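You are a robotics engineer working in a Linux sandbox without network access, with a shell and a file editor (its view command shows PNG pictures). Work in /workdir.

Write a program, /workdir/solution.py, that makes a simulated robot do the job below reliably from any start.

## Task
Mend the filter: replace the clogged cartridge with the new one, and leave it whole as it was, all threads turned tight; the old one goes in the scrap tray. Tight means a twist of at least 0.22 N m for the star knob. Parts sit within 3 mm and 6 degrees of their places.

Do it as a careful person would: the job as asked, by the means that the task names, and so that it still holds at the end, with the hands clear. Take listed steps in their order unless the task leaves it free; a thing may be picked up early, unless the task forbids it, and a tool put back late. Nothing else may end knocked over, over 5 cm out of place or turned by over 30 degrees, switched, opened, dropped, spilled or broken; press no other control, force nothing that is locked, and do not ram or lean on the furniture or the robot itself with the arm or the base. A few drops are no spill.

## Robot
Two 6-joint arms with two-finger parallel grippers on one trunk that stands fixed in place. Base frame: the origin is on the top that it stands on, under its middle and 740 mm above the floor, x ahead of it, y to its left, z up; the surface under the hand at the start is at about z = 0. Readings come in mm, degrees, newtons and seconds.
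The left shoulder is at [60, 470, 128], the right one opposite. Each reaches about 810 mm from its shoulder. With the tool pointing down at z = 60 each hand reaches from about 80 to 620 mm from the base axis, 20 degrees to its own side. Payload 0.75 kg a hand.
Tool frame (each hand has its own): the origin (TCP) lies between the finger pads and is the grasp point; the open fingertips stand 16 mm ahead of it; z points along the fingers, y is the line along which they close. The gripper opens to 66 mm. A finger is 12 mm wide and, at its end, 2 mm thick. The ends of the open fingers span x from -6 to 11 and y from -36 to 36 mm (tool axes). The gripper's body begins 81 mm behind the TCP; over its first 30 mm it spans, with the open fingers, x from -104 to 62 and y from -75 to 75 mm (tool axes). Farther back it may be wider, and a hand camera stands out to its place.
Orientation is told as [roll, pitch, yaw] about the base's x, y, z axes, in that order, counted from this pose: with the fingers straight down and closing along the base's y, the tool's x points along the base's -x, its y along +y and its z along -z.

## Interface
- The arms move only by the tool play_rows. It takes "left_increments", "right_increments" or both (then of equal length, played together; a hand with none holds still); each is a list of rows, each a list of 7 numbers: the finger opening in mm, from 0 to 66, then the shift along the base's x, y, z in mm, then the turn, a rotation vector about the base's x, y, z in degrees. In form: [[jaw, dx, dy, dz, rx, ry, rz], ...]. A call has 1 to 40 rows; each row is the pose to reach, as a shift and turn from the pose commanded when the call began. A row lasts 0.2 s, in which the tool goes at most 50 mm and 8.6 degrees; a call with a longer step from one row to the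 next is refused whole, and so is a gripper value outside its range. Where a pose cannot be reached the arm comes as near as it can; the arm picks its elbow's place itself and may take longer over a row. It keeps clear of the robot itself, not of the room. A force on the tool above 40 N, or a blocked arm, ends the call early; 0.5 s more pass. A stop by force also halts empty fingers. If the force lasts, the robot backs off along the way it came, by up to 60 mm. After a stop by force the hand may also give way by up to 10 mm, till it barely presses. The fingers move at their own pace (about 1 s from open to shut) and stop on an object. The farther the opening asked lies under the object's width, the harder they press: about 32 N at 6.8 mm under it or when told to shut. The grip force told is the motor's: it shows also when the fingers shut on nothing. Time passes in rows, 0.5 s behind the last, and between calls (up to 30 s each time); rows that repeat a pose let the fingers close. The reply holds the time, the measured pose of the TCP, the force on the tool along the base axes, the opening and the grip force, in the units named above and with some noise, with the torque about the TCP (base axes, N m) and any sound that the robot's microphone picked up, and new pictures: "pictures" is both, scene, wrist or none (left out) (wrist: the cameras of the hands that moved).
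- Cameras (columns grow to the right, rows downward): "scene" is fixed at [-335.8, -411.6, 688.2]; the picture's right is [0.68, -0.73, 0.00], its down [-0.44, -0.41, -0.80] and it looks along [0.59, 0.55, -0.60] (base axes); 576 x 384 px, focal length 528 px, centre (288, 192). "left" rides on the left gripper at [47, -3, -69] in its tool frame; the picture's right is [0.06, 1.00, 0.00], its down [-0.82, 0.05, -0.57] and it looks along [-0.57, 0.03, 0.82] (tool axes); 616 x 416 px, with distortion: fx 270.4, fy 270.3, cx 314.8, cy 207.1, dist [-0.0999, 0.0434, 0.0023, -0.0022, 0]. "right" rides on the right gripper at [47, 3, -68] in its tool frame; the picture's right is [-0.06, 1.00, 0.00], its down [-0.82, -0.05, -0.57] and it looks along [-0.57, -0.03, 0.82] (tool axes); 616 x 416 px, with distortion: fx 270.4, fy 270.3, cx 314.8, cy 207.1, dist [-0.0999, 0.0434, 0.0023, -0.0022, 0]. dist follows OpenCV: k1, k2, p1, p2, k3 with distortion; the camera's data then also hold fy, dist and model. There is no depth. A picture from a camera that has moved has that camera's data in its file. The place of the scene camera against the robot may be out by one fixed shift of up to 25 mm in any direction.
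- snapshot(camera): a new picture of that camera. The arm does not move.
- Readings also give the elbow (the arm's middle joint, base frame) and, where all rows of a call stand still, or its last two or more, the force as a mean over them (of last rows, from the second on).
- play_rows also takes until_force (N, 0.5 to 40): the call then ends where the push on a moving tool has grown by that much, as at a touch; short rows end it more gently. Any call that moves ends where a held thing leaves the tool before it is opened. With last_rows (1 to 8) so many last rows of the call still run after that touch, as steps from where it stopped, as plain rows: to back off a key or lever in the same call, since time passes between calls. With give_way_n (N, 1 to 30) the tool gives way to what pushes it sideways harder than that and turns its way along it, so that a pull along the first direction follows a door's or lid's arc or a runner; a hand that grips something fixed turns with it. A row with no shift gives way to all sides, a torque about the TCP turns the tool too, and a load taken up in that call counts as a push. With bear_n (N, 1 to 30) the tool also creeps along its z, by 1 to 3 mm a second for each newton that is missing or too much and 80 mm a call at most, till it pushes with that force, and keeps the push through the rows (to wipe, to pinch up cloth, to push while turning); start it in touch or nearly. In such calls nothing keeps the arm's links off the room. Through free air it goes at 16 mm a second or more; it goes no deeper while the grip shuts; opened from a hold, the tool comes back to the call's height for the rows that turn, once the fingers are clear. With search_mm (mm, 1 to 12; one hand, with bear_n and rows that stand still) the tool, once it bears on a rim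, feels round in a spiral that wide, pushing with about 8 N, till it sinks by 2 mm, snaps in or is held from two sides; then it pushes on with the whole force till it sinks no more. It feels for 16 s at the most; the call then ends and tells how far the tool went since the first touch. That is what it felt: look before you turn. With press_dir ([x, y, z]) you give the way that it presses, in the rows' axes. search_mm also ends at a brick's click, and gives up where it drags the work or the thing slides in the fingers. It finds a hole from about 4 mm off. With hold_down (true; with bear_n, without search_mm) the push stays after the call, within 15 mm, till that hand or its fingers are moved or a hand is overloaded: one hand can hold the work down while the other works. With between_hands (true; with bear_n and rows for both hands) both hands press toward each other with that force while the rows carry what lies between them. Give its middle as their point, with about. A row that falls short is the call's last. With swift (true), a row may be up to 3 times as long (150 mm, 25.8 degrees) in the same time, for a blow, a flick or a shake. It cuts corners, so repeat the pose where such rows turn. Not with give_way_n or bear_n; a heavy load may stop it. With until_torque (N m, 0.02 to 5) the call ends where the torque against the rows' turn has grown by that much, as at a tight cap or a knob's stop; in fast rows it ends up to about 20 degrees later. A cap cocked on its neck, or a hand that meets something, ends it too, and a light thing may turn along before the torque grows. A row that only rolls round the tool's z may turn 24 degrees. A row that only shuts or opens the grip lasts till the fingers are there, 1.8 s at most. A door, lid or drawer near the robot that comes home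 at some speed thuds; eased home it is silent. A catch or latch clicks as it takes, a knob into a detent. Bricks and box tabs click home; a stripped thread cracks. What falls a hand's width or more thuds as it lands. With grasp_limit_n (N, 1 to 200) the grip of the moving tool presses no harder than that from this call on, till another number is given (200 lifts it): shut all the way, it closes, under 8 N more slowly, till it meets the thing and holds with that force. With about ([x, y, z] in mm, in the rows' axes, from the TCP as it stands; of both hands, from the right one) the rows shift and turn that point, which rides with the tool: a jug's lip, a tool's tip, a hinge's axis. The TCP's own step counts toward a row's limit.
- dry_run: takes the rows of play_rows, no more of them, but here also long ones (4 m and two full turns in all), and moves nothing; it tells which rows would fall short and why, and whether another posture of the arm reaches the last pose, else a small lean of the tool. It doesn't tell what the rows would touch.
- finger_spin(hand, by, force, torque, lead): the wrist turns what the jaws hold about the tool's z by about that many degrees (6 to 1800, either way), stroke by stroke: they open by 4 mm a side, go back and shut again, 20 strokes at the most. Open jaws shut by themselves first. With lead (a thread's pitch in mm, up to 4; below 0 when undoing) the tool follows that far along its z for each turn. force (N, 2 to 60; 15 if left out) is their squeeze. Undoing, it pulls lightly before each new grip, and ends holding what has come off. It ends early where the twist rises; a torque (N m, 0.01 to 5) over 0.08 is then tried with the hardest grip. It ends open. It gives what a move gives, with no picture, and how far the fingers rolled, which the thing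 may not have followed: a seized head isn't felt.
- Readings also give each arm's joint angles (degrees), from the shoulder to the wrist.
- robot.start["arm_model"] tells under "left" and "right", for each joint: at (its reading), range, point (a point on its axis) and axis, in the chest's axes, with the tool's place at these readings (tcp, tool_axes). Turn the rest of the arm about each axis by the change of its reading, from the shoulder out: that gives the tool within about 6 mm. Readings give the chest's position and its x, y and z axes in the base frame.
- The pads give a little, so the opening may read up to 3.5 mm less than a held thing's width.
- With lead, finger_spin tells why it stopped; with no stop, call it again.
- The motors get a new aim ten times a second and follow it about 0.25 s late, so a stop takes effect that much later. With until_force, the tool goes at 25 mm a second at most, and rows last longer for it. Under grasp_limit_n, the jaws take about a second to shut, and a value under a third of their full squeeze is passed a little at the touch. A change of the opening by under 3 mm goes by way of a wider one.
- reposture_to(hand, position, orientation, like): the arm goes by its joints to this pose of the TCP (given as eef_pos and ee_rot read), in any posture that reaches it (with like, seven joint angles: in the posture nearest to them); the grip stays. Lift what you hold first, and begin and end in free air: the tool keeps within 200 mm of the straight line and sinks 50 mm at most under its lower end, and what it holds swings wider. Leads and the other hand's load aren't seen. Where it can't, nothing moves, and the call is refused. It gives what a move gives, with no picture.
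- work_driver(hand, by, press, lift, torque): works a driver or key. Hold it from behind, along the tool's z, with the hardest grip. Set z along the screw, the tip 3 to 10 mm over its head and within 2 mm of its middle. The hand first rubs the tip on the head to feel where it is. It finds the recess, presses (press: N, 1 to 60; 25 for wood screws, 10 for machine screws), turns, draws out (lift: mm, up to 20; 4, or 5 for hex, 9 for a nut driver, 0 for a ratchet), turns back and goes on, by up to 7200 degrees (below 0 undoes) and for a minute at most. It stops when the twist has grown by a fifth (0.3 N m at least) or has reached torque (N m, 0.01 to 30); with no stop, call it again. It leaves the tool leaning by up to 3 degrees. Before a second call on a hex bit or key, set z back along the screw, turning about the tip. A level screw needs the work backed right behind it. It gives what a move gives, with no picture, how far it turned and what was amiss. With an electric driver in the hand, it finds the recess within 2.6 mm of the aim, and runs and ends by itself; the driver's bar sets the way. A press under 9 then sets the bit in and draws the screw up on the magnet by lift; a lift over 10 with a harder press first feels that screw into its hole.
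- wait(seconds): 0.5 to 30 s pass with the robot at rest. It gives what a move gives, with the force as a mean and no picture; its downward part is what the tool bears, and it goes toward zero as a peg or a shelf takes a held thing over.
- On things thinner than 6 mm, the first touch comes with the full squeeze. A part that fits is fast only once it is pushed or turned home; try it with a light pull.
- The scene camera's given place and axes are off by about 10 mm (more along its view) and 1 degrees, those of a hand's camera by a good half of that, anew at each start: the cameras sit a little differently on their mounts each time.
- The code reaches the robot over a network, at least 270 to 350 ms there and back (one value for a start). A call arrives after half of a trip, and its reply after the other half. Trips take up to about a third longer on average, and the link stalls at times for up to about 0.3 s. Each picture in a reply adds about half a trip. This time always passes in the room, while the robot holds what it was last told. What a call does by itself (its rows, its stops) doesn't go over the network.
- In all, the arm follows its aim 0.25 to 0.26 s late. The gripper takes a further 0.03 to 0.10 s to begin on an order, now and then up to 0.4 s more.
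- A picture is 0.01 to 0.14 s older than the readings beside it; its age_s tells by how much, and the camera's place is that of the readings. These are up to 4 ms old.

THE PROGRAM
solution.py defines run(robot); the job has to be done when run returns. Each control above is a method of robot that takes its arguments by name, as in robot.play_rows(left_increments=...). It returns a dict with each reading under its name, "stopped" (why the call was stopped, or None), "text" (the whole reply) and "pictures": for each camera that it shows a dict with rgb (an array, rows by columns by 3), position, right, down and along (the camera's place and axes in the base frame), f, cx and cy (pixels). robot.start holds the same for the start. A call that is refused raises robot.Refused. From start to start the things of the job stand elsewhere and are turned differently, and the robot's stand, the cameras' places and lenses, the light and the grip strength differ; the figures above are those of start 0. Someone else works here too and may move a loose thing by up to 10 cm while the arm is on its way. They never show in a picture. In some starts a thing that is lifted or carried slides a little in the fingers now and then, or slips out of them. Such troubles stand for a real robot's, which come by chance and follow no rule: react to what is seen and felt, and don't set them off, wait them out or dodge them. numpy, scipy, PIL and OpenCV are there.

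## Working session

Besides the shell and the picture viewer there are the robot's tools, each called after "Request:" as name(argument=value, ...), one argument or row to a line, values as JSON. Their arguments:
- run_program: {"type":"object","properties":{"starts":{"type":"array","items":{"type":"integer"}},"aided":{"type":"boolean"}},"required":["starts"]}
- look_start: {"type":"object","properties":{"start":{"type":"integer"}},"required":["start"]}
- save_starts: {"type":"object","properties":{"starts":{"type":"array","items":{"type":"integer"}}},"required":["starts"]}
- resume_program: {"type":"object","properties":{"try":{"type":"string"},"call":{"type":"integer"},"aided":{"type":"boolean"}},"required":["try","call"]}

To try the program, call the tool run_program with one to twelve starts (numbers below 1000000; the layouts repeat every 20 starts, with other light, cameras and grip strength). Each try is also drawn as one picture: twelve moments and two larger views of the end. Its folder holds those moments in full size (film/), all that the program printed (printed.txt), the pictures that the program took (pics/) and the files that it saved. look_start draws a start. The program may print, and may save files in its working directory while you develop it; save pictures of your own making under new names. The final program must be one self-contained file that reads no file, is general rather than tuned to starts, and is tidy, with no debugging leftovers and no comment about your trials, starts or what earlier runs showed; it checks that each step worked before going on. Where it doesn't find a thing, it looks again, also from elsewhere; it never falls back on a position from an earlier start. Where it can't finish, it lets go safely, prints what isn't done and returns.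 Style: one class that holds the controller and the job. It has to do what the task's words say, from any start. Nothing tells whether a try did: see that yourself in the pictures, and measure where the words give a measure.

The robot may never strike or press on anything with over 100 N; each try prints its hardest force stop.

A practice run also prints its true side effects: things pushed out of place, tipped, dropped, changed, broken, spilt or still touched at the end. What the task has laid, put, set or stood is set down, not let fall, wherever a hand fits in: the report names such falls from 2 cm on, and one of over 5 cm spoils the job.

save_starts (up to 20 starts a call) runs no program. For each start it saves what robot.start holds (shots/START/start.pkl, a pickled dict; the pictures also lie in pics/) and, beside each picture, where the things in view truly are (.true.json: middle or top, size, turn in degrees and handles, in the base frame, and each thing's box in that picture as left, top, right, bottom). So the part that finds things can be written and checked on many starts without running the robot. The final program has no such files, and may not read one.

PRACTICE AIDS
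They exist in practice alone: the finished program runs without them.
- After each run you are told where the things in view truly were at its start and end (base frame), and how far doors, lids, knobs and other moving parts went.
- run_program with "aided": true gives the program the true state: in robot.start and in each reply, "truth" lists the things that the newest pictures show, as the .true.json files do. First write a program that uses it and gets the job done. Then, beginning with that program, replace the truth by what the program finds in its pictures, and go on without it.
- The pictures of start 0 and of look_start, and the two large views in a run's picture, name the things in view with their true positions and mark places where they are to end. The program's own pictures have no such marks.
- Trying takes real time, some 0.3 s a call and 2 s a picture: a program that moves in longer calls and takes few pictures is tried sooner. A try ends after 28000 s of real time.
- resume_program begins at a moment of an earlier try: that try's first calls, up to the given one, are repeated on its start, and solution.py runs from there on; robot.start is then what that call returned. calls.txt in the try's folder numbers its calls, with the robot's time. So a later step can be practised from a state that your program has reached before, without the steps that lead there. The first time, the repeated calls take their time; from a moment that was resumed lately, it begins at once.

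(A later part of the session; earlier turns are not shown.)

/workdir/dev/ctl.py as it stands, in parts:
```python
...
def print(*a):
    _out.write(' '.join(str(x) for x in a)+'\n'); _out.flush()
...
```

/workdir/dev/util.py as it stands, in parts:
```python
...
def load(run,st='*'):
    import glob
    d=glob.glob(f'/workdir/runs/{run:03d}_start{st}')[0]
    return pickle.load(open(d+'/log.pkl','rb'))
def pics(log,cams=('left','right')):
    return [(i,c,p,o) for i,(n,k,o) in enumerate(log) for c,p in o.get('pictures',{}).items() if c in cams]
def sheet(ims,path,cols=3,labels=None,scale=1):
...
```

```bash
cd /workdir && ls && ls dev runs && cat dev/ctl.py && cat dev/e6.py && cat dev/util.py
```

```text
dev
pics
runs
shots
solution.py
start0
dev:
base.py
base2.py
ctl.py
e1.py
e2.py
e3.py
e4.py
e5.py
e6.py
fing.pkl
fing.py
fit0.pkl
fit0.py
fit1.pkl
fit1.py
fric.py
kin.py
kin2.py
util.py

runs:
002_start0
003_start0
003_start11
003_start14
003_start3
003_start6
003_start9
004_start0
005_start0
006_start0
006_start3
007_start0
import numpy as np, pickle
from scipy.spatial.transform import Rotation
np.set_printoptions(precision=1,suppress=True,linewidth=200)
JOINTS=[0,1,3,4,5,6]
DOWN=np.diag([-1.,1,-1]); UP=np.array([0,0,1.])
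STIFF=np.radians([80,80,80,10,10,10.])
def turn(v): return Rotation.from_rotvec(v,degrees=True).as_matrix()
def turn_of(R): return Rotation.from_matrix(R).as_rotvec(degrees=True)
def att(yaw,lean=0): return turn([0,0,yaw])@turn([0,-lean,0])@DOWN
def rpy(R): return Rotation.from_matrix(R@DOWN).as_euler('xyz',degrees=True)
_out=open('out.txt','w')
def print(*a):
    _out.write(' '.join(str(x) for x in a)+'\n'); _out.flush()
CAL={'left':([-1.23,0.21,-1.16,3.47,0.8,0.97],[-1.61,3.33,-3.56]),'right':([-1.65,0.08,-0.33,5.29,0.91,3.05],[1.78,-5.19,-3.08])}
class K:
    def __init__(s,robot,state=None):
        s.robot=robot; s.now=robot.start; s.log=[('start',{},robot.start)]; s.chest=np.array(s.now['chest position'])
        s.aim={}; s.jaw={'left':66.,'right':66.}; s.n0=0; s.states={}
        if state: s.n0,aim,s.jaw=state; s.aim={h:np.array(a) for h,a in aim.items()}
    def call(s,name,**k):
        o=getattr(s.robot,name)(**k); s.log.append((name,k,o))
        if 'clock' in o: s.now=o
        ex={k:v for k,v in o.items() if not k.startswith(('left_','right_','chest')) and k not in('text','clock','truth','pictures','taken') and 'joints allow' not in k and v}
        if ex: print('   !!',len(s.log)-1+s.n0,ex)
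        return o
    def fk(s,h,q):
        am=AM[h];R=np.eye(3);t=s.chest.copy();ax=[];pt=[]
        for j,i in enumerate(JOINTS):
            a=np.array(am['axis'][i]);a/=np.linalg.norm(a);p=np.array(am['point'][i]); ax.append(R@a);pt.append(R@p+t)
            Rj=turn(a*(q[j]-am['at'][i])); t=t+R@(p-Rj@p);R=R@Rj
        t=R@am['tcp']+t; ax=np.array(ax)
        return t,turn(turn_of(R@np.array(am['tool_axes']).T)),np.r_[np.radians(np.cross(ax,t-np.array(pt))).T,ax.T]
    def ik(s,h,t,R,q):
        for _ in range(20):
            t0,R0,J=s.fk(h,q); d=np.linalg.solve(J,np.r_[t-t0,turn_of(R@R0.T)]); q=q+d
            if np.abs(d).max()<1e-3: return q
        raise RuntimeError('ik')
    def q(s,h):
        R=Rotation.from_euler('xyz',s.now[h+'_ee_rot'],degrees=True).as_matrix()@DOWN
        return s.ik(h,np.array(s.now[h+'_eef_pos']),R,np.array(s.now[h+'_joint angles'])[JOINTS])
    def pose(s,h):
        t,R,_=s.fk(h,s.q(h)+CAL[h][0]); return t+CAL[h][1],R
    def sync(s,h):
        s.aim[h]=s.q(h)
        s.call('reposture_to',hand=h,position=s.now[h+'_eef_pos'],orientation=s.now[h+'_ee_rot'],like=s.now[h+'_joint angles'])
    def play(s,h,qs,**k):
        t0,R0,_=s.fk(h,s.aim[h]); rows=[]
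        for q in qs:
            t,R,_=s.fk(h,q); rows.append([float(x) for x in (s.jaw[h],*(t-t0),*turn_of(R@R0.T))])
        o=s.call('play_rows',**{h+'_increments':rows},**k); s.aim[h]=qs[-1]
        if o['stopped'] or 'out of reach' in o['text']: raise RuntimeError(o['text'])
    def band(s,q):
        a=np.radians(q[1]);b=np.radians(q[1]+q[2]); fore=300*np.sin(b)+60*np.sin(b+np.radians(q[4])); r=306*np.sin(a)+fore
        return np.array([-.12,.1,0,-.22,-.28,-.15]),np.array([.12,.0042*r,.4+.0025*fore,.22,.28,.15])
    def go(s,h,t,R,step=30,trim=False,hold=1):
        t0,R0=s.pose(h); rv=turn_of(R@R0.T); q=s.q(h); lag=q-s.aim[h]; qs=[]
        n=int(np.ceil(1.6*max(np.linalg.norm(t-t0)/step,np.linalg.norm(rv)/7)))+1
        lag0=lag.copy()
        for u in (1-np.cos(np.linspace(0,np.pi,n+1)[1:]))/2:
            qn=s.ik(h,t0+u*(t-t0)-CAL[h][1],turn(u*rv)@R0,q+CAL[h][0])-CAL[h][0]
            lo,hi=s.band(qn)
            if trim: lo,hi=np.minimum(lo,lag0),np.maximum(hi,lag0)
            lag=np.clip(lag-3*(qn-q),lo,hi); q=qn; qs.append(q-lag)
        qs+=[qs[-1]]*hold
        for i in range(0,len(qs),40): s.play(h,qs[i:i+40])
    def nudge(s,h,t):
        q=s.q(h); t0,R=s.pose(h); J=s.fk(h,q)[2]; d=np.zeros(6); d[3:5]=np.linalg.solve(J[:2,3:5],(t-t0)[:2])
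        lag=q-s.aim[h]; lo,hi=s.band(q)
        new=np.clip(lag-1.5*d,np.minimum(lo*.6,lag),np.maximum(hi*.6,lag))
        s.play(h,[q+d-new]*2)
    def move(s,h,t,R,step=30,tol=None,ztol=2):
        t=np.array(t,float); s.go(h,t,R,step); E=[s.pose(h)[0]-t]
        for i in range(7 if tol else 0):
            e=E[-1]
            if abs(e[2])>ztol or np.hypot(*e[:2])>3: s.go(h,t,R,trim=True)
            elif np.hypot(*e[:2])>tol: s.nudge(h,t)
            else: break
            E.append(s.pose(h)[0]-t)
        print('      err',*E,'rot',turn_of(s.pose(h)[1]@R.T))
    def roll(s,h,deg,rate=22,hold=0):
        n=int(np.ceil(abs(deg)/rate)); ax=s.fk(h,s.aim[h])[2][3:,5]; sg=np.sign(ax[2])
        rows=[[float(x) for x in (s.jaw[h],0,0,0,*(sg*ax*deg*i/n))] for i in range(1,n+1)]
        o=s.call('play_rows',**{h+'_increments':rows+rows[-1:]*hold}); s.aim[h]=s.aim[h]+[0,0,0,0,0,sg*deg]
    def push(s,h,f):
        q=s.q(h); J=s.fk(h,q)[2]; lo,hi=s.band(q)
        a=q-(lo+hi)/2+np.degrees(J[2])*f/1000/STIFF
        s.play(h,[(a+s.aim[h])/2,a,a])
    def grip(s,h,w):
        s.jaw[h]=w; s.play(h,[s.aim[h]])
    def snap(s,*hs):
        for h in hs: s.call('snapshot',camera=h)
    def show(s,h,tag='',*names):
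        o=s.now; t,R=s.pose(h); n=len(s.log)-1+s.n0
        s.states[n]=(n,{k:v.tolist() for k,v in s.aim.items()},dict(s.jaw))
        tr=[(t_['name'][:7],*t_.get('centre'),t_.get('yaw'),t_.get('tilt')) for t_ in s.log[-1][2].get('truth',[]) if any(n in t_['name'] for n in names)]
        print(n,tag,t,rpy(R),'F',o[h+'_contact_force'],'Tz',o[h+'_wrist_torque'][2],'lag6 %.1f'%(s.q(h)-s.aim[h])[5],'w',o[h+'_gripper_width'],o[h+'_gripper_force'],str(tr).replace('.0',''))
    def save(s):
        pickle.dump(s.log,open('log.pkl','wb')); pickle.dump(s.states,open('states.pkl','wb'))
AM= {'left': {'at': [60.73, 21.45, 0.0, 47.16, -0.02, 112.38, 60.4], 'range': [[-175.0, 175.0], [-104.0, 70.0], [0.0, 0.0], [2.0, 178.0], [-175.0, 175.0], [-105.0, 126.0], [-175.0, 175.0]], 'point': [[60.0, 470.0, -48.0], [60.0, 470.0, 0.0], [60.0, 470.0, 0.0], [140.7, 325.9, 257.5], [231.8, 163.5, 330.4], [277.3, 82.2, 366.8], [276.5, 83.8, 262.1]], 'axis': [[0.0, 0.0, -1.0], [0.8723, 0.4889, 0.0], [0.0, 0.0, 0.0], [0.8723, 0.4889, 0.0], [-0.4553, 0.8123, -0.3646], [0.8723, 0.489, 0.0003], [0.0083, -0.0153, 0.9998]], 'slides': [False, False, False, False, False, False, False], 'tcp': [275.7, 85.3, 167.1], 'tool_axes': [[-1.0, 0.0048, 0.0076], [0.0049, 0.9999, 0.0153], [-0.0075, 0.0153, -0.9999]]}, 'right': {'at': [49.57, 3.02, 0.0, 73.13, -0.09, 104.65, 49.31], 'range': [[-175.0, 175.0], [-104.0, 70.0], [0.0, 0.0], [2.0, 178.0], [-175.0, 175.0], [-105.0, 126.0], [-175.0, 175.0]], 'point': [[60.0, -470.0, -48.0], [60.0, -470.0, 0.0], [60.0, -470.0, 0.0], [108.8, -412.7, 296.5], [234.7, -264.9, 344.3], [297.7, -191.0, 368.3], [296.9, -192.2, 263.5]], 'axis': [[0.0, 0.0, 1.0], [-0.7612, 0.6485, 0.0], [0.0, 0.0, 0.0], [-0.7612, 0.6485, 0.0], [0.6296, 0.7391, 0.2393], [-0.761, 0.6488, -0.0015], [-0.008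, -0.0116, -0.9999]], 'slides': [False, False, False, False, False, False, False], 'tcp': [296.2, -193.3, 168.6], 'tool_axes': [[-1.0, -0.0033, 0.0072], [-0.0034, 0.9999, -0.0116], [-0.0072, -0.0116, -0.9999]]}}
def run(robot):
    b=K(robot); h='right'; L='left'
    try:
        b.sync(L); b.sync(h)
        b.move(L,[190,100,150],att(-71,35))
        b.move(h,[240,-50,205],att(60),tol=1)
        b.roll(h,-120)
        b.jaw[h]=54
        b.move(h,[240,-50,168],att(-60),step=8,tol=.7); b.snap(h); b.show(h,'at knob','knob')
        for k in range(12):
            b.grip(h,0); b.show(h,'shut','knob')
            b.roll(h,240); b.show(h,'turn','knob')
            if k>=8:
                z=b.pose(h)[0][2]; b.push(h,7); b.show(h,'pull','knob')
                if b.pose(h)[0][2]>z+3: break
                b.push(h,0)
            b.grip(h,52); b.roll(h,-240); b.show(h,'back','knob')
            t=np.array([240,-50,168+.83*(k+1)])
            if abs(b.pose(h)[0][2]-t[2])>2.5: b.move(h,t,att(-60),tol=.7)
            elif np.hypot(*(b.pose(h)[0]-t)[:2])>1: b.nudge(h,t)
        b.move(h,[240,-50,210],att(180),step=6); b.show(h,'up','knob','cover'); b.snap(h,L)
        b.roll(h,-120); b.snap(h)
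        b.move(h,[300,-430,200],att(10)); b.move(h,[300,-430,45],att(10),tol=1.5); b.snap(h); b.show(h,'over','knob')
        for z in (32,26,22,18):
            b.move(h,[300,-430,z],att(10),step=4); b.show(h,'down','knob')
        b.push(h,-1); b.show(h,'ease','knob'); b.grip(h,60); b.snap(h); b.show(h,'open','knob')
        b.move(h,[300,-430,80],att(10),step=10); b.snap(h); b.show(h,'left','knob')
        b.move(h,[300,-430,200],att(10)); b.move(h,[240,-50,200],att(66),tol=1.5); b.snap(h,L)
        b.move(h,[240,-50,140],att(66),step=10,tol=.7); b.snap(h,L); b.show(h,'at cover','cover')
        b.grip(h,0); b.snap(h); b.show(h,'shut','cover')
        for z in (150,175,200,235):
            b.move(h,[240,-50,z],att(66),step=6); b.snap(h,L); b.show(h,'lift','cover','clogged','bowl')
        print(b.log[-1][2]['truth'])
    finally:
        b.save()
import numpy as np, pickle, cv2
from PIL import Image
np.set_printoptions(precision=2,suppress=True,linewidth=200)
def load(run,st='*'):
    import glob
    d=glob.glob(f'/workdir/runs/{run:03d}_start{st}')[0]
    return pickle.load(open(d+'/log.pkl','rb'))
def pics(log,cams=('left','right')):
    return [(i,c,p,o) for i,(n,k,o) in enumerate(log) for c,p in o.get('pictures',{}).items() if c in cams]
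def sheet(ims,path,cols=3,labels=None,scale=1):
    if scale!=1: ims=[cv2.resize(i,None,fx=scale,fy=scale,interpolation=cv2.INTER_AREA if scale<1 else cv2.INTER_CUBIC) for i in ims]
    h=max(i.shape[0] for i in ims); w=max(i.shape[1] for i in ims)
    S=np.zeros((h*((len(ims)+cols-1)//cols),w*cols,3),np.uint8)
    for k,i in enumerate(ims):
        y,x=h*(k//cols),w*(k%cols)
        if i.ndim==2: i=np.dstack([i]*3)
        S[y:y+i.shape[0],x:x+i.shape[1]]=i
        if labels: cv2.putText(S,str(labels[k]),(x+4,y+16),0,0.55,(0,255,0),1,cv2.LINE_AA)
    Image.fromarray(S).save(path)
def proj(p,X):
    X=np.atleast_2d(X)-p['position']
    z=X@p['along']; x=X@p['right']/z; y=X@p['down']/z
    if 'dist' in p:
        k1,k2,p1,p2,k3=p['dist']; r2=x*x+y*y; g=1+k1*r2+k2*r2*r2+k3*r2**3
        x,y=x*g+2*p1*x*y+p2*(r2+2*x*x),y*g+p1*(r2+2*y*y)+2*p2*x*y
    return np.c_[p['cx']+p['f']*x,p['cy']+p.get('fy',p['f'])*y]
def circ(c,r,z,n=48):
    a=np.linspace(0,2*np.pi,n+1); return np.c_[c[0]+r*np.cos(a),c[1]+r*np.sin(a),np.full(n+1,z)]
def poly(pts,n=10):
    pts=np.array(pts,float); return np.vstack([np.linspace(pts[i],pts[(i+1)%len(pts)],n) for i in range(len(pts))])
def draw(im,uv,col=(0,255,0),s=1):
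    uv=np.clip(np.nan_to_num(uv),-3000,3000)
    cv2.polylines(im,[np.round(((uv+.5)*s-.5)*16).astype(np.int32)],False,col,1,cv2.LINE_AA,4)
```

```bash
cd /workdir && cat dev/fit1.py && cat dev/fing.py && cat dev/kin2.py; ls runs/007_start0 runs/007_start0/pics
```

```text
import fit0
from fit0 import *
from scipy.sparse import lil_matrix
from scipy.optimize._numdiff import approx_derivative
def chans(p):
    f=p['rgb'].astype(np.float32)
    gray=cv2.GaussianBlur(f.mean(2),(0,0),0.7)
    red=cv2.GaussianBlur(f[...,0]-f[...,1:].max(2),(0,0),0.7)
    dark=ndi.binary_dilation(ndi.binary_opening(gray<42,iterations=5),iterations=4)
    return gray,-red,dark
fit0.chans=chans
g=dict(G0,pz=8,r0=19.88,r6=1.85,r12=0,zt=167,zb=157)
S=[]
for st in(0,3,6,9,14,11):
    log=load(3,st); c=np.array([t for t in log[0][2]['truth'] if t['name']=='star knob'][0]['centre'][:2])
    for i,h,p,o in pics(log)[2:]:
        if o[h+'_gripper_width']<20: continue
        piv=np.array(o[h+'_eef_pos']); x,ch,b=fit(p,piv,c,g)
        S.append(dict(st=st,i=i,h=h,p=p,o=o,piv=piv,x=x,ch=ch,c=c))
cams=sorted({(s['st'],s['h']) for s in S}); fs=np.zeros(len(cams))
keys=['pz','r0','r6','r12','zt','zb']
def Q(s,x,f):
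    q=moved(s['p'],x,s['piv']); q['f']=q['f']*(1+f/100); q['fy']=q['fy']*(1+f/100); return q
for it in range(4):
    M=[match(Q(s,s['x'],fs[cams.index((s['st'],s['h']))]),s['c'],g,s['ch'],2) for s in S]
    nk=len(keys)+len(cams)
    def f(v):
        gg={**g,**dict(zip(keys,v))}; X=model(np.zeros(2),gg)[0]; xs=v[nk:].reshape(-1,6); fs=v[len(keys):nk]
        r=np.concatenate([((proj(Q(s,x,fs[cams.index((s['st'],s['h']))]),X[ok]+[*s['c'],0])-tg[ok])*n[ok]).sum(1) for s,x,(ok,tg,n) in zip(S,xs,M)])
        return np.r_[np.sign(r)*.4*np.sqrt(np.log1p((r/.4)**2)),fs*(100 if it<2 else .01)]
    n0=sum(m[0].sum() for m in M); Sp=lil_matrix((n0+len(cams),nk+6*len(S))); Sp[:,:nk]=1; a=0
    for j,m in enumerate(M): Sp[a:a+m[0].sum(),nk+6*j:nk+6*j+6]=1; a+=m[0].sum()
    r=least_squares(f,np.r_[[g[k] for k in keys],fs,np.concatenate([s['x'] for s in S])],jac=lambda v:approx_derivative(f,v,method='2-point',abs_step=1e-5,sparsity=Sp).toarray(),max_nfev=8)
    g.update(zip(keys,r.x)); fs=r.x[len(keys):nk]
    for s,x,m in zip(S,r.x[nk:].reshape(-1,6),M): s['x']=x; s['x%d'%it]=x; K=model(np.zeros(2),g)[2]; s['n']=((m[0]&(K<2)).sum(),(m[0]&(K>1)).sum())
    print({k:round(float(v),2) for k,v in g.items()},np.median(np.abs(r.fun)),r.cost,fs)
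for s in S: del s['ch']
pickle.dump((S,g,cams,fs),open('fit1.pkl','wb'))
from util import *
from base import rpy2R
from fit0 import samp
from scipy.spatial.transform import Rotation as Rot
from scipy.optimize import least_squares
from scipy.sparse import lil_matrix
def nominal(h):
    s=1 if h=='left' else -1
    al=np.array([-.5743,.0344*s,.8179]);al/=np.linalg.norm(al); r=np.array([.0598*s,.9982,0]); r-=al*(r@al); r/=np.linalg.norm(r)
    return np.array([47.1,-2.8*s,-69.5 if s>0 else -68.1]),np.c_[r,np.cross(al,r),al]
def cam(p,h,x):
    t,R=nominal(h); t=t+R@x[:3]; R=R@Rot.from_rotvec(x[3:6],degrees=True).as_matrix()
    q=dict(p); q.update(position=t,right=R[:,0],down=R[:,1],along=R[:,2]); return q
def ray(p,uv):
    K=np.array([[p['f'],0,p['cx']],[0,p['fy'],p['cy']],[0,0,1]])
    xy=cv2.undistortPoints(np.array(uv,float).reshape(-1,1,2),K,p['dist'])[:,0]
    return xy[:,:1]*p['right']+xy[:,1:]*p['down']+p['along']
NS=[16,5,18,6,6]
def pts(V,w):
    X=np.vstack([V[2*i]+(V[2*i+1]-V[2*i])*((np.arange(n)+.5)/n*.9+.05)[:,None] for i,n in enumerate(NS)])
    T=np.vstack([np.tile(V[2*i+1]-V[2*i],(n,1)) for i,n in enumerate(NS)]); T/=np.linalg.norm(T,axis=1)[:,None]
    X=X-[0,w/2,0]
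    return np.vstack([X,X*[1,-1,1]]),np.vstack([T,-T*[1,-1,1]])
def match(q,V,w,g,R):
    X,T=pts(V,w); uv=proj(q,X); t=proj(q,X+.05*T)-uv; n=np.c_[t[:,1],-t[:,0]]; n/=np.linalg.norm(n,axis=1)[:,None]
    s=np.arange(-R-1,R+1.01,.5); pr=samp(g,uv[:,None]+n[:,None]*s[None,:,None])
    ins=samp(g,uv[:,None]+n[:,None]*(s[None,1:-1,None]-3))
    d=(pr[:,2:]-pr[:,:-2]); s=s[1:-1]
    j=np.clip((d*(ins<60)).argmax(1),1,len(s)-2); i=np.arange(len(j)); a,b,e=d[i,j-1],d[i,j],d[i,j+1]
    ok=(b>=a)&(b>=e)&(b>8)&(uv[:,0]>3)&(uv[:,0]<612)&(uv[:,1]<412)
    off=s[j]+.5*np.clip(.5*(a-e)/np.minimum(a-2*b+e,-1e-6),-1,1)
    return ok,uv+n*off[:,None],n
SIG=np.array([3,3,5,.6,.6,.6])
if __name__=='__main__':
    D=[];keys=[]
    for s in range(20):
        d=pickle.load(open(f'../shots/{s}/start.pkl','rb'))
        for h in('left','right'): keys.append((s,h)); D.append((len(keys)-1,h,d['pictures'][h],66.))
    for s in(0,3,6,9,14,11):
        for i,h,p,o in pics(load(3,s))[2:]:
            w=o[h+'_gripper_width']
            if w<65 or i in(3,16): D.append((keys.index((s,h)),h,p,w))
    G=[cv2.GaussianBlur(p['rgb'].astype(np.float32).mean(2),(0,0),.7) for k,h,p,w in D]
    k0=keys.index((15,'right')); xs=np.zeros((len(keys),6)); xs[k0]=[2.5,-4,-9,0,0,0]
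    q=cam(D[k0][2],'right',xs[k0])
    r=ray(q,[(55,239.5),(219,170.5),(223.5,171),(228.5,192),(228.5,192),(165,392),(95,364),(48,324),(62,301),(122,289.5)])
    ys=np.array([-62,-35,-33,-33,-33,-33,-42,-58,-58,-47.])
    V=q['position']+r*((ys-q['position'][1])/r[:,1])[:,None]+[0,33,0]
    V[6:10]=V[[7,6,9,8]]
    print(V); V0=V.copy()
    for it in range(7):
        use=[i for i,d in enumerate(D) if it>=2 or d[3]>45]
        if it in(0,1,3):
          for i in range(len(keys)):
            k,h,p,w=D[i]; best=None
            for x in [xs[k],np.array([0,0,-8,0,0,0.]),np.zeros(6),np.array([0,0,6,0,0,0.])]:
              for R in(25,15,8,4):
                ok,tg,n=match(cam(p,h,x),V,w,G[i],R); X=pts(V,w)[0][ok]
                rr=least_squares(lambda x:np.r_[((proj(cam(p,h,x),X)-tg[ok])*n[ok]).sum(1),x/SIG*2],x,loss='soft_l1',f_scale=R/6,max_nfev=8);x=rr.x
              sc=(np.abs(rr.fun[:-6])<1).sum()
              if best is None or sc>best[0]: best=(sc,x)
            xs[k]=best[1]
        R=[8,6,12,6,3,2,2][it]
        M=[match(cam(D[i][2],D[i][1],xs[D[i][0]]),V,D[i][3],G[i],R) for i in use]
        def f(v):
            V=v[:30].reshape(-1,3); xs=v[30:].reshape(-1,6)
            r=np.concatenate([((proj(cam(D[i][2],D[i][1],xs[D[i][0]]),pts(V,D[i][3])[0][ok])-tg[ok])*n[ok]).sum(1) for i,(ok,tg,n) in zip(use,M)])
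            c=R/6; r=np.sign(r)*c*np.sqrt(np.log1p((r/c)**2))
            return np.r_[r,(xs/SIG*.3).ravel(),(V-V0).ravel()*.03]
        n0=sum(m[0].sum() for m in M); N=30+xs.size; S=lil_matrix((n0+N,N)); a=0
        for i,m in zip(use,M):
            b=a+m[0].sum(); S[a:b,:30]=1; S[a:b,30+6*D[i][0]:36+6*D[i][0]]=1; a=b
        for j in range(xs.size): S[a+j,30+j]=1
        for j in range(30): S[a+xs.size+j,j]=1
        from scipy.optimize._numdiff import approx_derivative
        rr=least_squares(f,np.r_[V.ravel(),xs.ravel()],jac=lambda v:approx_derivative(f,v,method='2-point',sparsity=S).toarray(),max_nfev=12)
        V=rr.x[:30].reshape(-1,3); xs=rr.x[30:].reshape(-1,6); print(it,n0/len(use),np.median(np.abs(rr.fun[:n0])))
    print(V); print(xs[::2].mean(0),xs[1::2].mean(0),xs.std(0))
    for k,x in zip(keys,xs):
        if k[0] in (0,3,6,9,14,11): print(k,x)
    pickle.dump((V,dict(zip(keys,xs))),open('fing.pkl','wb'))
    ims=[]
    for j in list(range(0,40,5))+[41,42,43,50]:
        im=(255*(D[j][2]['rgb']/255.)**.6).astype(np.uint8)
        for u in proj(cam(D[j][2],D[j][1],xs[D[j][0]]),pts(V,D[j][3])[0]): cv2.circle(im,tuple(np.round(u).astype(int)),1,(0,255,0),-1)
        ims.append(im[130:])
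    sheet(ims,'/tmp/a.png')
from kin import *
S,g,cams,fs=pickle.load(open('fit1.pkl','rb')); V,MX=pickle.load(open('fing.pkl','rb'))
for st,h in cams:
    d=load(3,st)[0][2]; am=d['arm_model'][h]; ch=np.array(d['chest position'])
    SS=[s for s in S if (s['st'],s['h'])==(st,h) and s['n'][0]>25 and s['n'][1]>25]
    obs=[]
    for s in SS:
        q=np.array(s['o'][h+'_joint angles'])[IDX]; t,R,ax,pt=fk(am,q,ch); c=moved(s['p'],s['x1'],s['piv'])
        obs.append((s['c'],s['piv'],rpy2R(s['o'][h+'_ee_rot']),c['position']+[0,0,1.5],np.c_[c['right'],c['down'],c['along']],ax,pt))
    def res(v):
        m=fing.cam({},h,v[6:12]); mt=m['position']; mR=np.c_[m['right'],m['down'],m['along']]; r=[]
        for c,tr,Rr,ct,cR,ax,pt in obs:
            t2=tr+np.radians(np.r_[v[:3],v[15:17],0])@np.cross(ax,tr-pt)+v[12:15]; R2=Rot.from_rotvec(v[:6]@ax,degrees=True).as_matrix()@Rr
            Ro=cR@mR.T; to=ct-Ro@mt; w=Rot.from_matrix(Ro@R2.T).as_rotvec()
            r.append(np.r_[to-t2+np.cross(w,[*c,130]-t2),np.degrees(w)])
        return np.array(r)
    m0=MX[(st,h)]
    rr=least_squares(lambda v:np.r_[(res(v)/[.3,.3,.3,.2,.2,.2]).ravel(),(v[6:12]-m0)/fing.SIG,v[:6]/5,v[12:]/10],np.r_[np.zeros(6),m0,0,0,0,0,0],loss='soft_l1')
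    print(st,h,'dq',rr.x[:6],'b45',rr.x[15:],'m-f',rr.x[6:12]-m0,'sh',rr.x[12:15],'rms',np.median(np.abs(res(rr.x)),0)*1.5)
runs/007_start0:
calls.txt
film
film.png
log.pkl
out.txt
pics
printed.txt
solution.py
states.pkl

runs/007_start0/pics:
000_left.json
000_left.png
000_right.json
000_right.png
000_scene.json
000_scene.png
012_right.json
012_right.png
071_right.json
071_right.png
072_left.json
072_left.png
074_right.json
074_right.png
078_right.json
078_right.png
086_right.json
086_right.png
089_right.json
089_right.png
093_right.json
093_right.png
094_left.json
094_left.png
101_right.json
101_right.png
102_left.json
102_left.png
104_right.json
104_right.png
106_right.json
106_right.png
107_left.json
107_left.png
110_right.json
110_right.png
111_left.json
111_left.png
113_right.json
113_right.png
114_left.json
114_left.png
116_right.json
116_right.png
117_left.json
117_left.png
```

```bash
cd /workdir/dev && cat fit0.py && tail -30 ../runs/007_start0/out.txt | cut -c1-1800 && tail -8 ../runs/007_start0/calls.txt | cut -c1-200; python -c "
from util import *
log=load(7,0)
P=pics(log)[2:]
R=[(i,p) for i,c,p,o in P if c=='right']
sheet([p['rgb'][::-1,::-1] for i,p in R[:12]],'/tmp/a.png',3,[i for i,p in R])
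R=[(i,p) for i,c,p,o in P if c=='left']
sheet([p['rgb'][::-1,::-1] for i,p in R[1:]],'/tmp/b.png',3,[i for i,p in R[1:]])
print(pickle.load(open('../runs/007_start0/states.pkl','rb')).keys())
"
```

```text
from util import *
from scipy.spatial.transform import Rotation as Rot
from scipy.optimize import least_squares
from scipy import ndimage as ndi
from base import rpy2R,R2rpy
def moved(p,x,piv):
    R=Rot.from_rotvec(x[3:6],degrees=True).as_matrix()
    q=dict(p); q['position']=piv+R@(p['position']-piv)+x[:3]
    for k in('right','down','along'): q[k]=R@p[k]
    return q
G0=dict(pz=10,r0=19.6,r6=2.3,r12=0.2,zt=170,zb=160,ph=0,fr=44,fz=82)
def star(a,g): return g['r0']+g['r6']*np.cos(6*a)+g['r12']*np.cos(12*a)
def model(c,g):
    X=[];N=[];K=[]
    for (a,b,n) in [((-65,-110),(65,-110),(0,-1)),((65,-110),(65,110),(1,0)),((65,110),(-65,110),(0,1)),((-65,110),(-65,-110),(-1,0))]:
        m=20 if n[0]==0 else 34
        for t in (np.arange(m)+.5)/m:
            for z,k in((g['pz'],0),(0,1)):
                X.append([c[0]+a[0]+(b[0]-a[0])*t,c[1]+a[1]+(b[1]-a[1])*t,z]);N.append([*n,0]);K.append(k)
    a=np.linspace(0,2*np.pi,72,endpoint=False)
    for z,k in((g['zt'],2),(g['zb'],3)):
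        f=lambda a:np.c_[star(a,g)*np.cos(a+np.radians(g['ph'])),star(a,g)*np.sin(a+np.radians(g['ph']))]
        P=f(a);T=f(a+1e-3)-P;T/=np.linalg.norm(T,axis=1)[:,None]
        X+=list(np.c_[P+c,np.full(72,z)]);N+=list(np.c_[T[:,1],-T[:,0],0*a]);K+=[k]*72
    return np.array(X),np.array(N,float),np.array(K)
def hidden(X,cam,c,discs):
    h=np.zeros(len(X),bool)
    for r,z in discs:
        t=(z-X[:,2])/(cam[2]-X[:,2]); Q=X+(cam-X)*t[:,None]
        h|=(np.hypot(Q[:,0]-c[0],Q[:,1]-c[1])<r)&(t>0)
    return h
DISCS=[(47,z) for z in range(11,86,8)]+[(41,z) for z in(95,105,112)]+[(24,z) for z in range(120,173,6)]
def chans(p):
    f=p['rgb'].astype(np.float32)
    gray=cv2.GaussianBlur(f.mean(2),(0,0),0.7)
    red=cv2.GaussianBlur(f[...,0]-f[...,1:].mean(2),(0,0),0.7)
    dark=ndi.binary_dilation(ndi.binary_opening(gray<38,iterations=2),iterations=4)
    return np.log(gray+15)*100,-red,dark
def samp(im,uv): return ndi.map_coordinates(im,[uv[...,1],uv[...,0]],order=1,mode='nearest')
def setup(q,c,g,dark):
    X,N,K=model(c,g)
    uv=proj(q,X); T=np.cross([0,0,1.],N); t=proj(q,X+T*.1)-uv; n=np.c_[t[:,1],-t[:,0]]; n/=np.linalg.norm(n,axis=1)[:,None]
    n*=np.sign(((proj(q,X+.1*N)-uv)*n).sum(1))[:,None]
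    face=((q['position']-X)*N).sum(1)>0
    ok=np.where(K%2==0,~face,face)&((K>=2)|~hidden(X,q['position'],c,DISCS))
    ok&=(uv[:,0]>3)&(uv[:,0]<612)&(uv[:,1]>3)&(uv[:,1]<412)&(samp(dark.astype(float),uv)<.5)
    return X,K,uv,n,ok
def match(q,c,g,ch,R):
    X,K,uv,n,ok=setup(q,c,g,ch[2])
    s=np.arange(-R-1,R+1.01,.5)
    P=uv[:,None]+n[:,None]*s[None,:,None]
    pr=np.where((K<2)[:,None],samp(ch[0],P),samp(ch[1],P))
    d=(pr[:,2:]-pr[:,:-2]); s=s[1:-1]
    j=np.clip(d.argmax(1),1,len(s)-2); i=np.arange(len(j))
    a,b,e=d[i,j-1],d[i,j],d[i,j+1]
    ok&=(b>=a)&(b>=e)&(b>np.where(K<2,2,12))
    off=s[j]+.5*np.clip(.5*(a-e)/np.minimum(a-2*b+e,-1e-6),-1,1)
    return ok,uv+n*off[:,None],n
def fit(p,piv,c,g):
    ch=chans(p); best=None
    m=ch[1]<-50; L,_=ndi.label(m); k=np.argmax(np.bincount(L.ravel())[1:])+1; cen=np.array(ndi.center_of_mass(L==k))[::-1]
    kn=np.array([*c,165.])
    x0=least_squares(lambda x:np.r_[proj(moved(p,np.r_[x,0,0,0],piv),kn)[0]-cen,x*.01],np.zeros(3)).x
    for rx in(-4,0,4):
      for ry in(-4,0,4):
        R=Rot.from_rotvec([rx,ry,0],degrees=True).as_matrix()
        x=np.r_[R@(piv+x0-kn)+kn-piv,rx,ry,0]
        for Rr in(14,10,6,3,2):
            ok,tg,n=match(moved(p,x,piv),c,g,ch,Rr); X=model(c,g)[0][ok]
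            f=lambda x:np.r_[((proj(moved(p,x,piv),X)-tg[ok])*n[ok]).sum(1),x*.02]
            x=least_squares(f,x,loss='cauchy',f_scale=Rr/4,max_nfev=15).x
        sc=(np.abs(f(x)[:-6])<.8).sum()
        if best is None or sc>best[0]: best=(sc,x,ok.sum())
    return best[1],ch,best
if __name__=='__main__':
    log=load(2);P=pics(log)[2:]; c=np.array([240.,-50]); g=dict(G0)
    P=[P[k] for k in (0,1,2,3,4,5,6,7,8,9,11,12)]
    S=[]
    for i,h,p,o in P:
        piv=np.array(o[h+'_eef_pos']); x,ch,b=fit(p,piv,c,g); S.append([p,piv,x,ch]); print(i,h,x,b[0],b[2])
    keys=['pz','r0','r6','r12','zt','zb','ph']
    for it in range(3):
        M=[match(moved(p,x,piv),c,g,ch,2) for p,piv,x,ch in S]
        def f(v):
            gg={**g,**dict(zip(keys,v))}; X=model(c,gg)[0]; xs=v[len(keys):].reshape(-1,6)
            return np.concatenate([((proj(moved(s[0],x,s[1]),X[ok])-tg[ok])*n[ok]).sum(1) for s,x,(ok,tg,n) in zip(S,xs,M)])
        r=least_squares(f,np.r_[[g[k] for k in keys],np.concatenate([s[2] for s in S])],loss='cauchy',f_scale=.5,max_nfev=30)
        g.update(zip(keys,r.x))
        for s,x in zip(S,r.x[len(keys):].reshape(-1,6)): s[2]=x
        print({k:round(float(v),2) for k,v in g.items()},np.median(np.abs(r.fun)))
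    ims=[]
    for (i,h,p,o),s,(ok,tg,n) in zip(P,S,M):
        print(i,h,s[2],o[h+'_joint angles'],o[h+'_eef_pos'])
        q=moved(p,s[2],s[1]); im=p['rgb'].copy()
        for u in tg[ok]: cv2.circle(im,tuple(np.round(u).astype(int)),1,(0,255,0),-1)
        for r_,z in[(44,83),(20,142)]:draw(im,proj(q,circ(c,r_,z)),(0,0,255))
        draw(im,proj(q,circ((225,-269),27,90)),(0,0,255))
        ims.append(im[::-1,::-1])
    sheet(ims,'/tmp/a.png',3); pickle.dump((P,S,g),open('fit0.pkl','wb'))
52 up [240.2 -49.2 209.4] [  -0.1   -0.  -180. ] F [-2.1, -7.8, -3.9] Tz 0.02 lag6 0.1 w 36.9 31.6 [('filter ', 241, -51, 110, -90, 0), ('star kn', 239, -49, 200, 149, 1)]
      err [-1.4 -0.  -0.1] rot [-0.1  0.3  0.2]
      err [ 0.5  0.9 -0.3] rot [-0.  -0.3 -0.6]
59 over [ 300.5 -429.1   44.7] [-0.  -0.3  9.4] F [0.1, -0.4, 2.9] Tz -0.03 lag6 0.7 w 36.9 31.9 [('star kn', 301, -428, 35, -21, 1)]
      err [0.7 1.  0.3] rot [ 0.  -0.3 -0.3]
60 down [ 300.7 -429.    32.3] [-0.  -0.3  9.7] F [0.3, 0.5, 2.9] Tz -0.06 lag6 0.7 w 36.9 32.1 [('star kn', 301, -428, 22, -21, 1)]
      err [ 0.3  0.5 -0.1] rot [-0.1 -0.1 -0.2]
61 down [ 300.3 -429.5   25.9] [-0.1 -0.1  9.8] F [0.2, 0.0, 1.3] Tz -0.01 lag6 0.6 w 36.9 32.0 [('star kn', 301, -428, 16, -21, 1)]
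      err [1.4 0.7 3. ] rot [ 0.1 -0.4 -0.1]
62 down [ 301.4 -429.3   25. ] [ 0.1 -0.4  9.9] F [-1.7, -0.3, 16.0] Tz -0.02 lag6 0.2 w 36.9 31.9 [('star kn', 302, -428, 15, -21, 1)]
      err [2.1 0.3 6.2] rot [ 0.2 -0.7  0.3]
63 down [ 302.1 -429.7   24.2] [ 0.1 -0.7 10.3] F [-5.5, 0.0, 25.0] Tz -0.06 lag6 -0.3 w 36.9 31.6 [('star kn', 303, -428, 15, -20, 0)]
64 ease [ 302.2 -429.7   24.4] [ 0.2 -0.7 10.4] F [-0.2, -0.4, 0.9] Tz 0.07 lag6 -0.3 w 36.9 32.0 [('star kn', 303, -428, 15, -20, 0)]
66 open [ 302.1 -429.9   24.4] [ 0.1 -0.6 10.4] F [1.7, 0.5, -0.4] Tz 0.01 lag6 -0.2 w 59.8 0.1 [('star kn', 303, -428, 15, -20, 0)]
      err [ 1.   0.6 -0. ] rot [0.1 0.2 0.1]
68 left [ 301.  -429.4   80. ] [ 0.2  0.2 10.1] F [0.7, 0.3, -3.6] Tz -0.01 lag6 -0.4 w 59.8 0.2 [('star kn', 303, -428, 15, -20, 0)]
      err [0.2 0.4 0.8] rot [-0.  -0.3  0.3]
      err [ 0.1  0.9 -1.1] rot [-0.   0.2 -0.1]
      err [-0.2  0.9 -0.7] [-0.6 -0.9 -3.5] [-0.5 -0.1 -3.2] [1.5 0.2 2.7] [0.2 0.1 0.7] rot [ 0.1 -0.  -0. ]
79 at cover [240.2 -49.9 140.7] [ 0.1 -0.1 66. ] F [2.5, 6.1, 0.0] Tz 0.01 lag6 -0.2 w 59.8 0.1 [('filter ', 241, -51, 110, -90, 0)]
81 shut [240.  -50.1 140.8] [ 0.2 -0.1 66. ] F [1.9, 4.9, -0.1] Tz 0.02 lag6 -0.2 w 39.1 31.6 [('filter ', 240, -50, 110, -90, 0)]
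      err [ 0.7  0.3 -1. ] rot [ 0. -0.  0.]
84 lift [240.7 -49.7 149. ] [-0. -0. 66.] F [0.0, -0.6, -4.6] Tz 0.0 lag6 -0.2 w 39.1 31.6 [('filter ', 241, -50, 118, -90, 0), ('clogged', 241, -51, 67, -90, 0), ('oil fil', 241, -51, 78, -90, 0)]
      err [ 0.1  0.3 -1.6] rot [-0.2 -0.   0. ]
87 lift [240.1 -49.7 173.4] [-0.1  0.2 66. ] F [1.6, 2.6, -3.8] Tz 0.02 lag6 -0.1 w 39.1 31.7 [('filter ', 241, -50, 142, -90, 0), ('clogged', 241, -51, 67, -90, 0), ('oil fil', 241, -51, 78, -90, 0)]
      err [-0.1  0.3 -1.5] rot [-0.  0. -0.]
90 lift [239.9 -49.7 198.5] [ 0.  0. 66.] F [-0.3, 0.8, -4.3] Tz -0.01 lag6 -0.0 w 39.1 31.9 [('filter ', 240, -49, 167, -91, 0), ('clogged', 241, -51, 67, -90, 0), ('oil fil', 241, -51, 78, -90, 0)]
      err [ 0.3  0.6 -1.5] rot [-0.  0.  0.]
93 lift [240.3 -49.4 233.5] [ 0.  0. 66.] F [-2.5, -7.9, -4.8] Tz 0.02 lag6 0.1 w 39.1 32.2 [('filter ', 240, -49, 202, -90, 0), ('clogged', 241, -51, 67, -90, 0), ('oil fil', 241, -51, 78, -90, 0)]
[{'name': 'new cartridge', 'centre': [225.0, -269.0, 45.0], 'size': [54.0, 54.0, 90.0], 'yaw': -105.0, 'tilt': 0, 'foot_top_z': [0.0, 90.0]}, {'name': 'filter cover', 'centre': [240.0, -49.0, 202.0], 'size': [88.0, 88.0, 65.0], 'yaw': -90.0, 'tilt': 0, 'foot_top_z': [170.0, 235.0]}, {'name': 'star knob', 'centre': [303.0, -428.0, 15.0], 'size': [38.0, 44.0, 30.0], 'yaw': -20.0, 'tilt': 0, 'foot_top_z': [0.0, 30.0]}, {'name': 'clogged cartridge', 'centre': [241.0, -51.0, 67.0], 'size': [54.0, 54.0, 90.0], 'yaw': -90.0, 'tilt': 0, 'foot_top_z': [22.0, 112.0]}, {'name': 'filter scrap', 'top': [150.0, 224.0, 4.0], 'size': [164.0, 134.0], 'yaw': -55.0}, {'name': 'scrap tray', 'centre': [150.0, 224.0, 18.0], 'size': [170.0, 140.0, 35.0], 'yaw': -55.0, 'tilt': 0, 'foot_top_z': [0.0, 35.0]}, {'name': 'oil filter bowl',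 'centre': [241.0, -51.0, 78.0], 'size': [220.0, 130.0, 156.0], 'yaw': -90.0, 'tilt': 0, 'foot_top_z': [0.0, 156.0]}, {'name': 'oil filter leaflet', 'centre': [535.0, -46.0, 133.0], 'size': [420.0, 193.0, 265.0], 'yaw': -102.0, 'tilt': 0, 'foot_top_z': [0.0, 265.0]}]
86 166.1 s snapshot
87 166.6 s snapshot
88 169.6 s play_rows
89 169.9 s snapshot
90 170.3 s snapshot
91 173.7 s play_rows
92 174.0 s snapshot
93 174.5 s snapshot
dict_keys([9, 10, 11, 13, 14, 15, 17, 18, 19, 21, 23, 24, 26, 27, 28, 30, 31, 32, 34, 35, 36, 38, 39, 40, 42, 43, 44, 45, 48, 49, 50, 51, 52, 59, 60, 61, 62, 63, 64, 66, 68, 79, 81, 84, 87, 90, 93])
```

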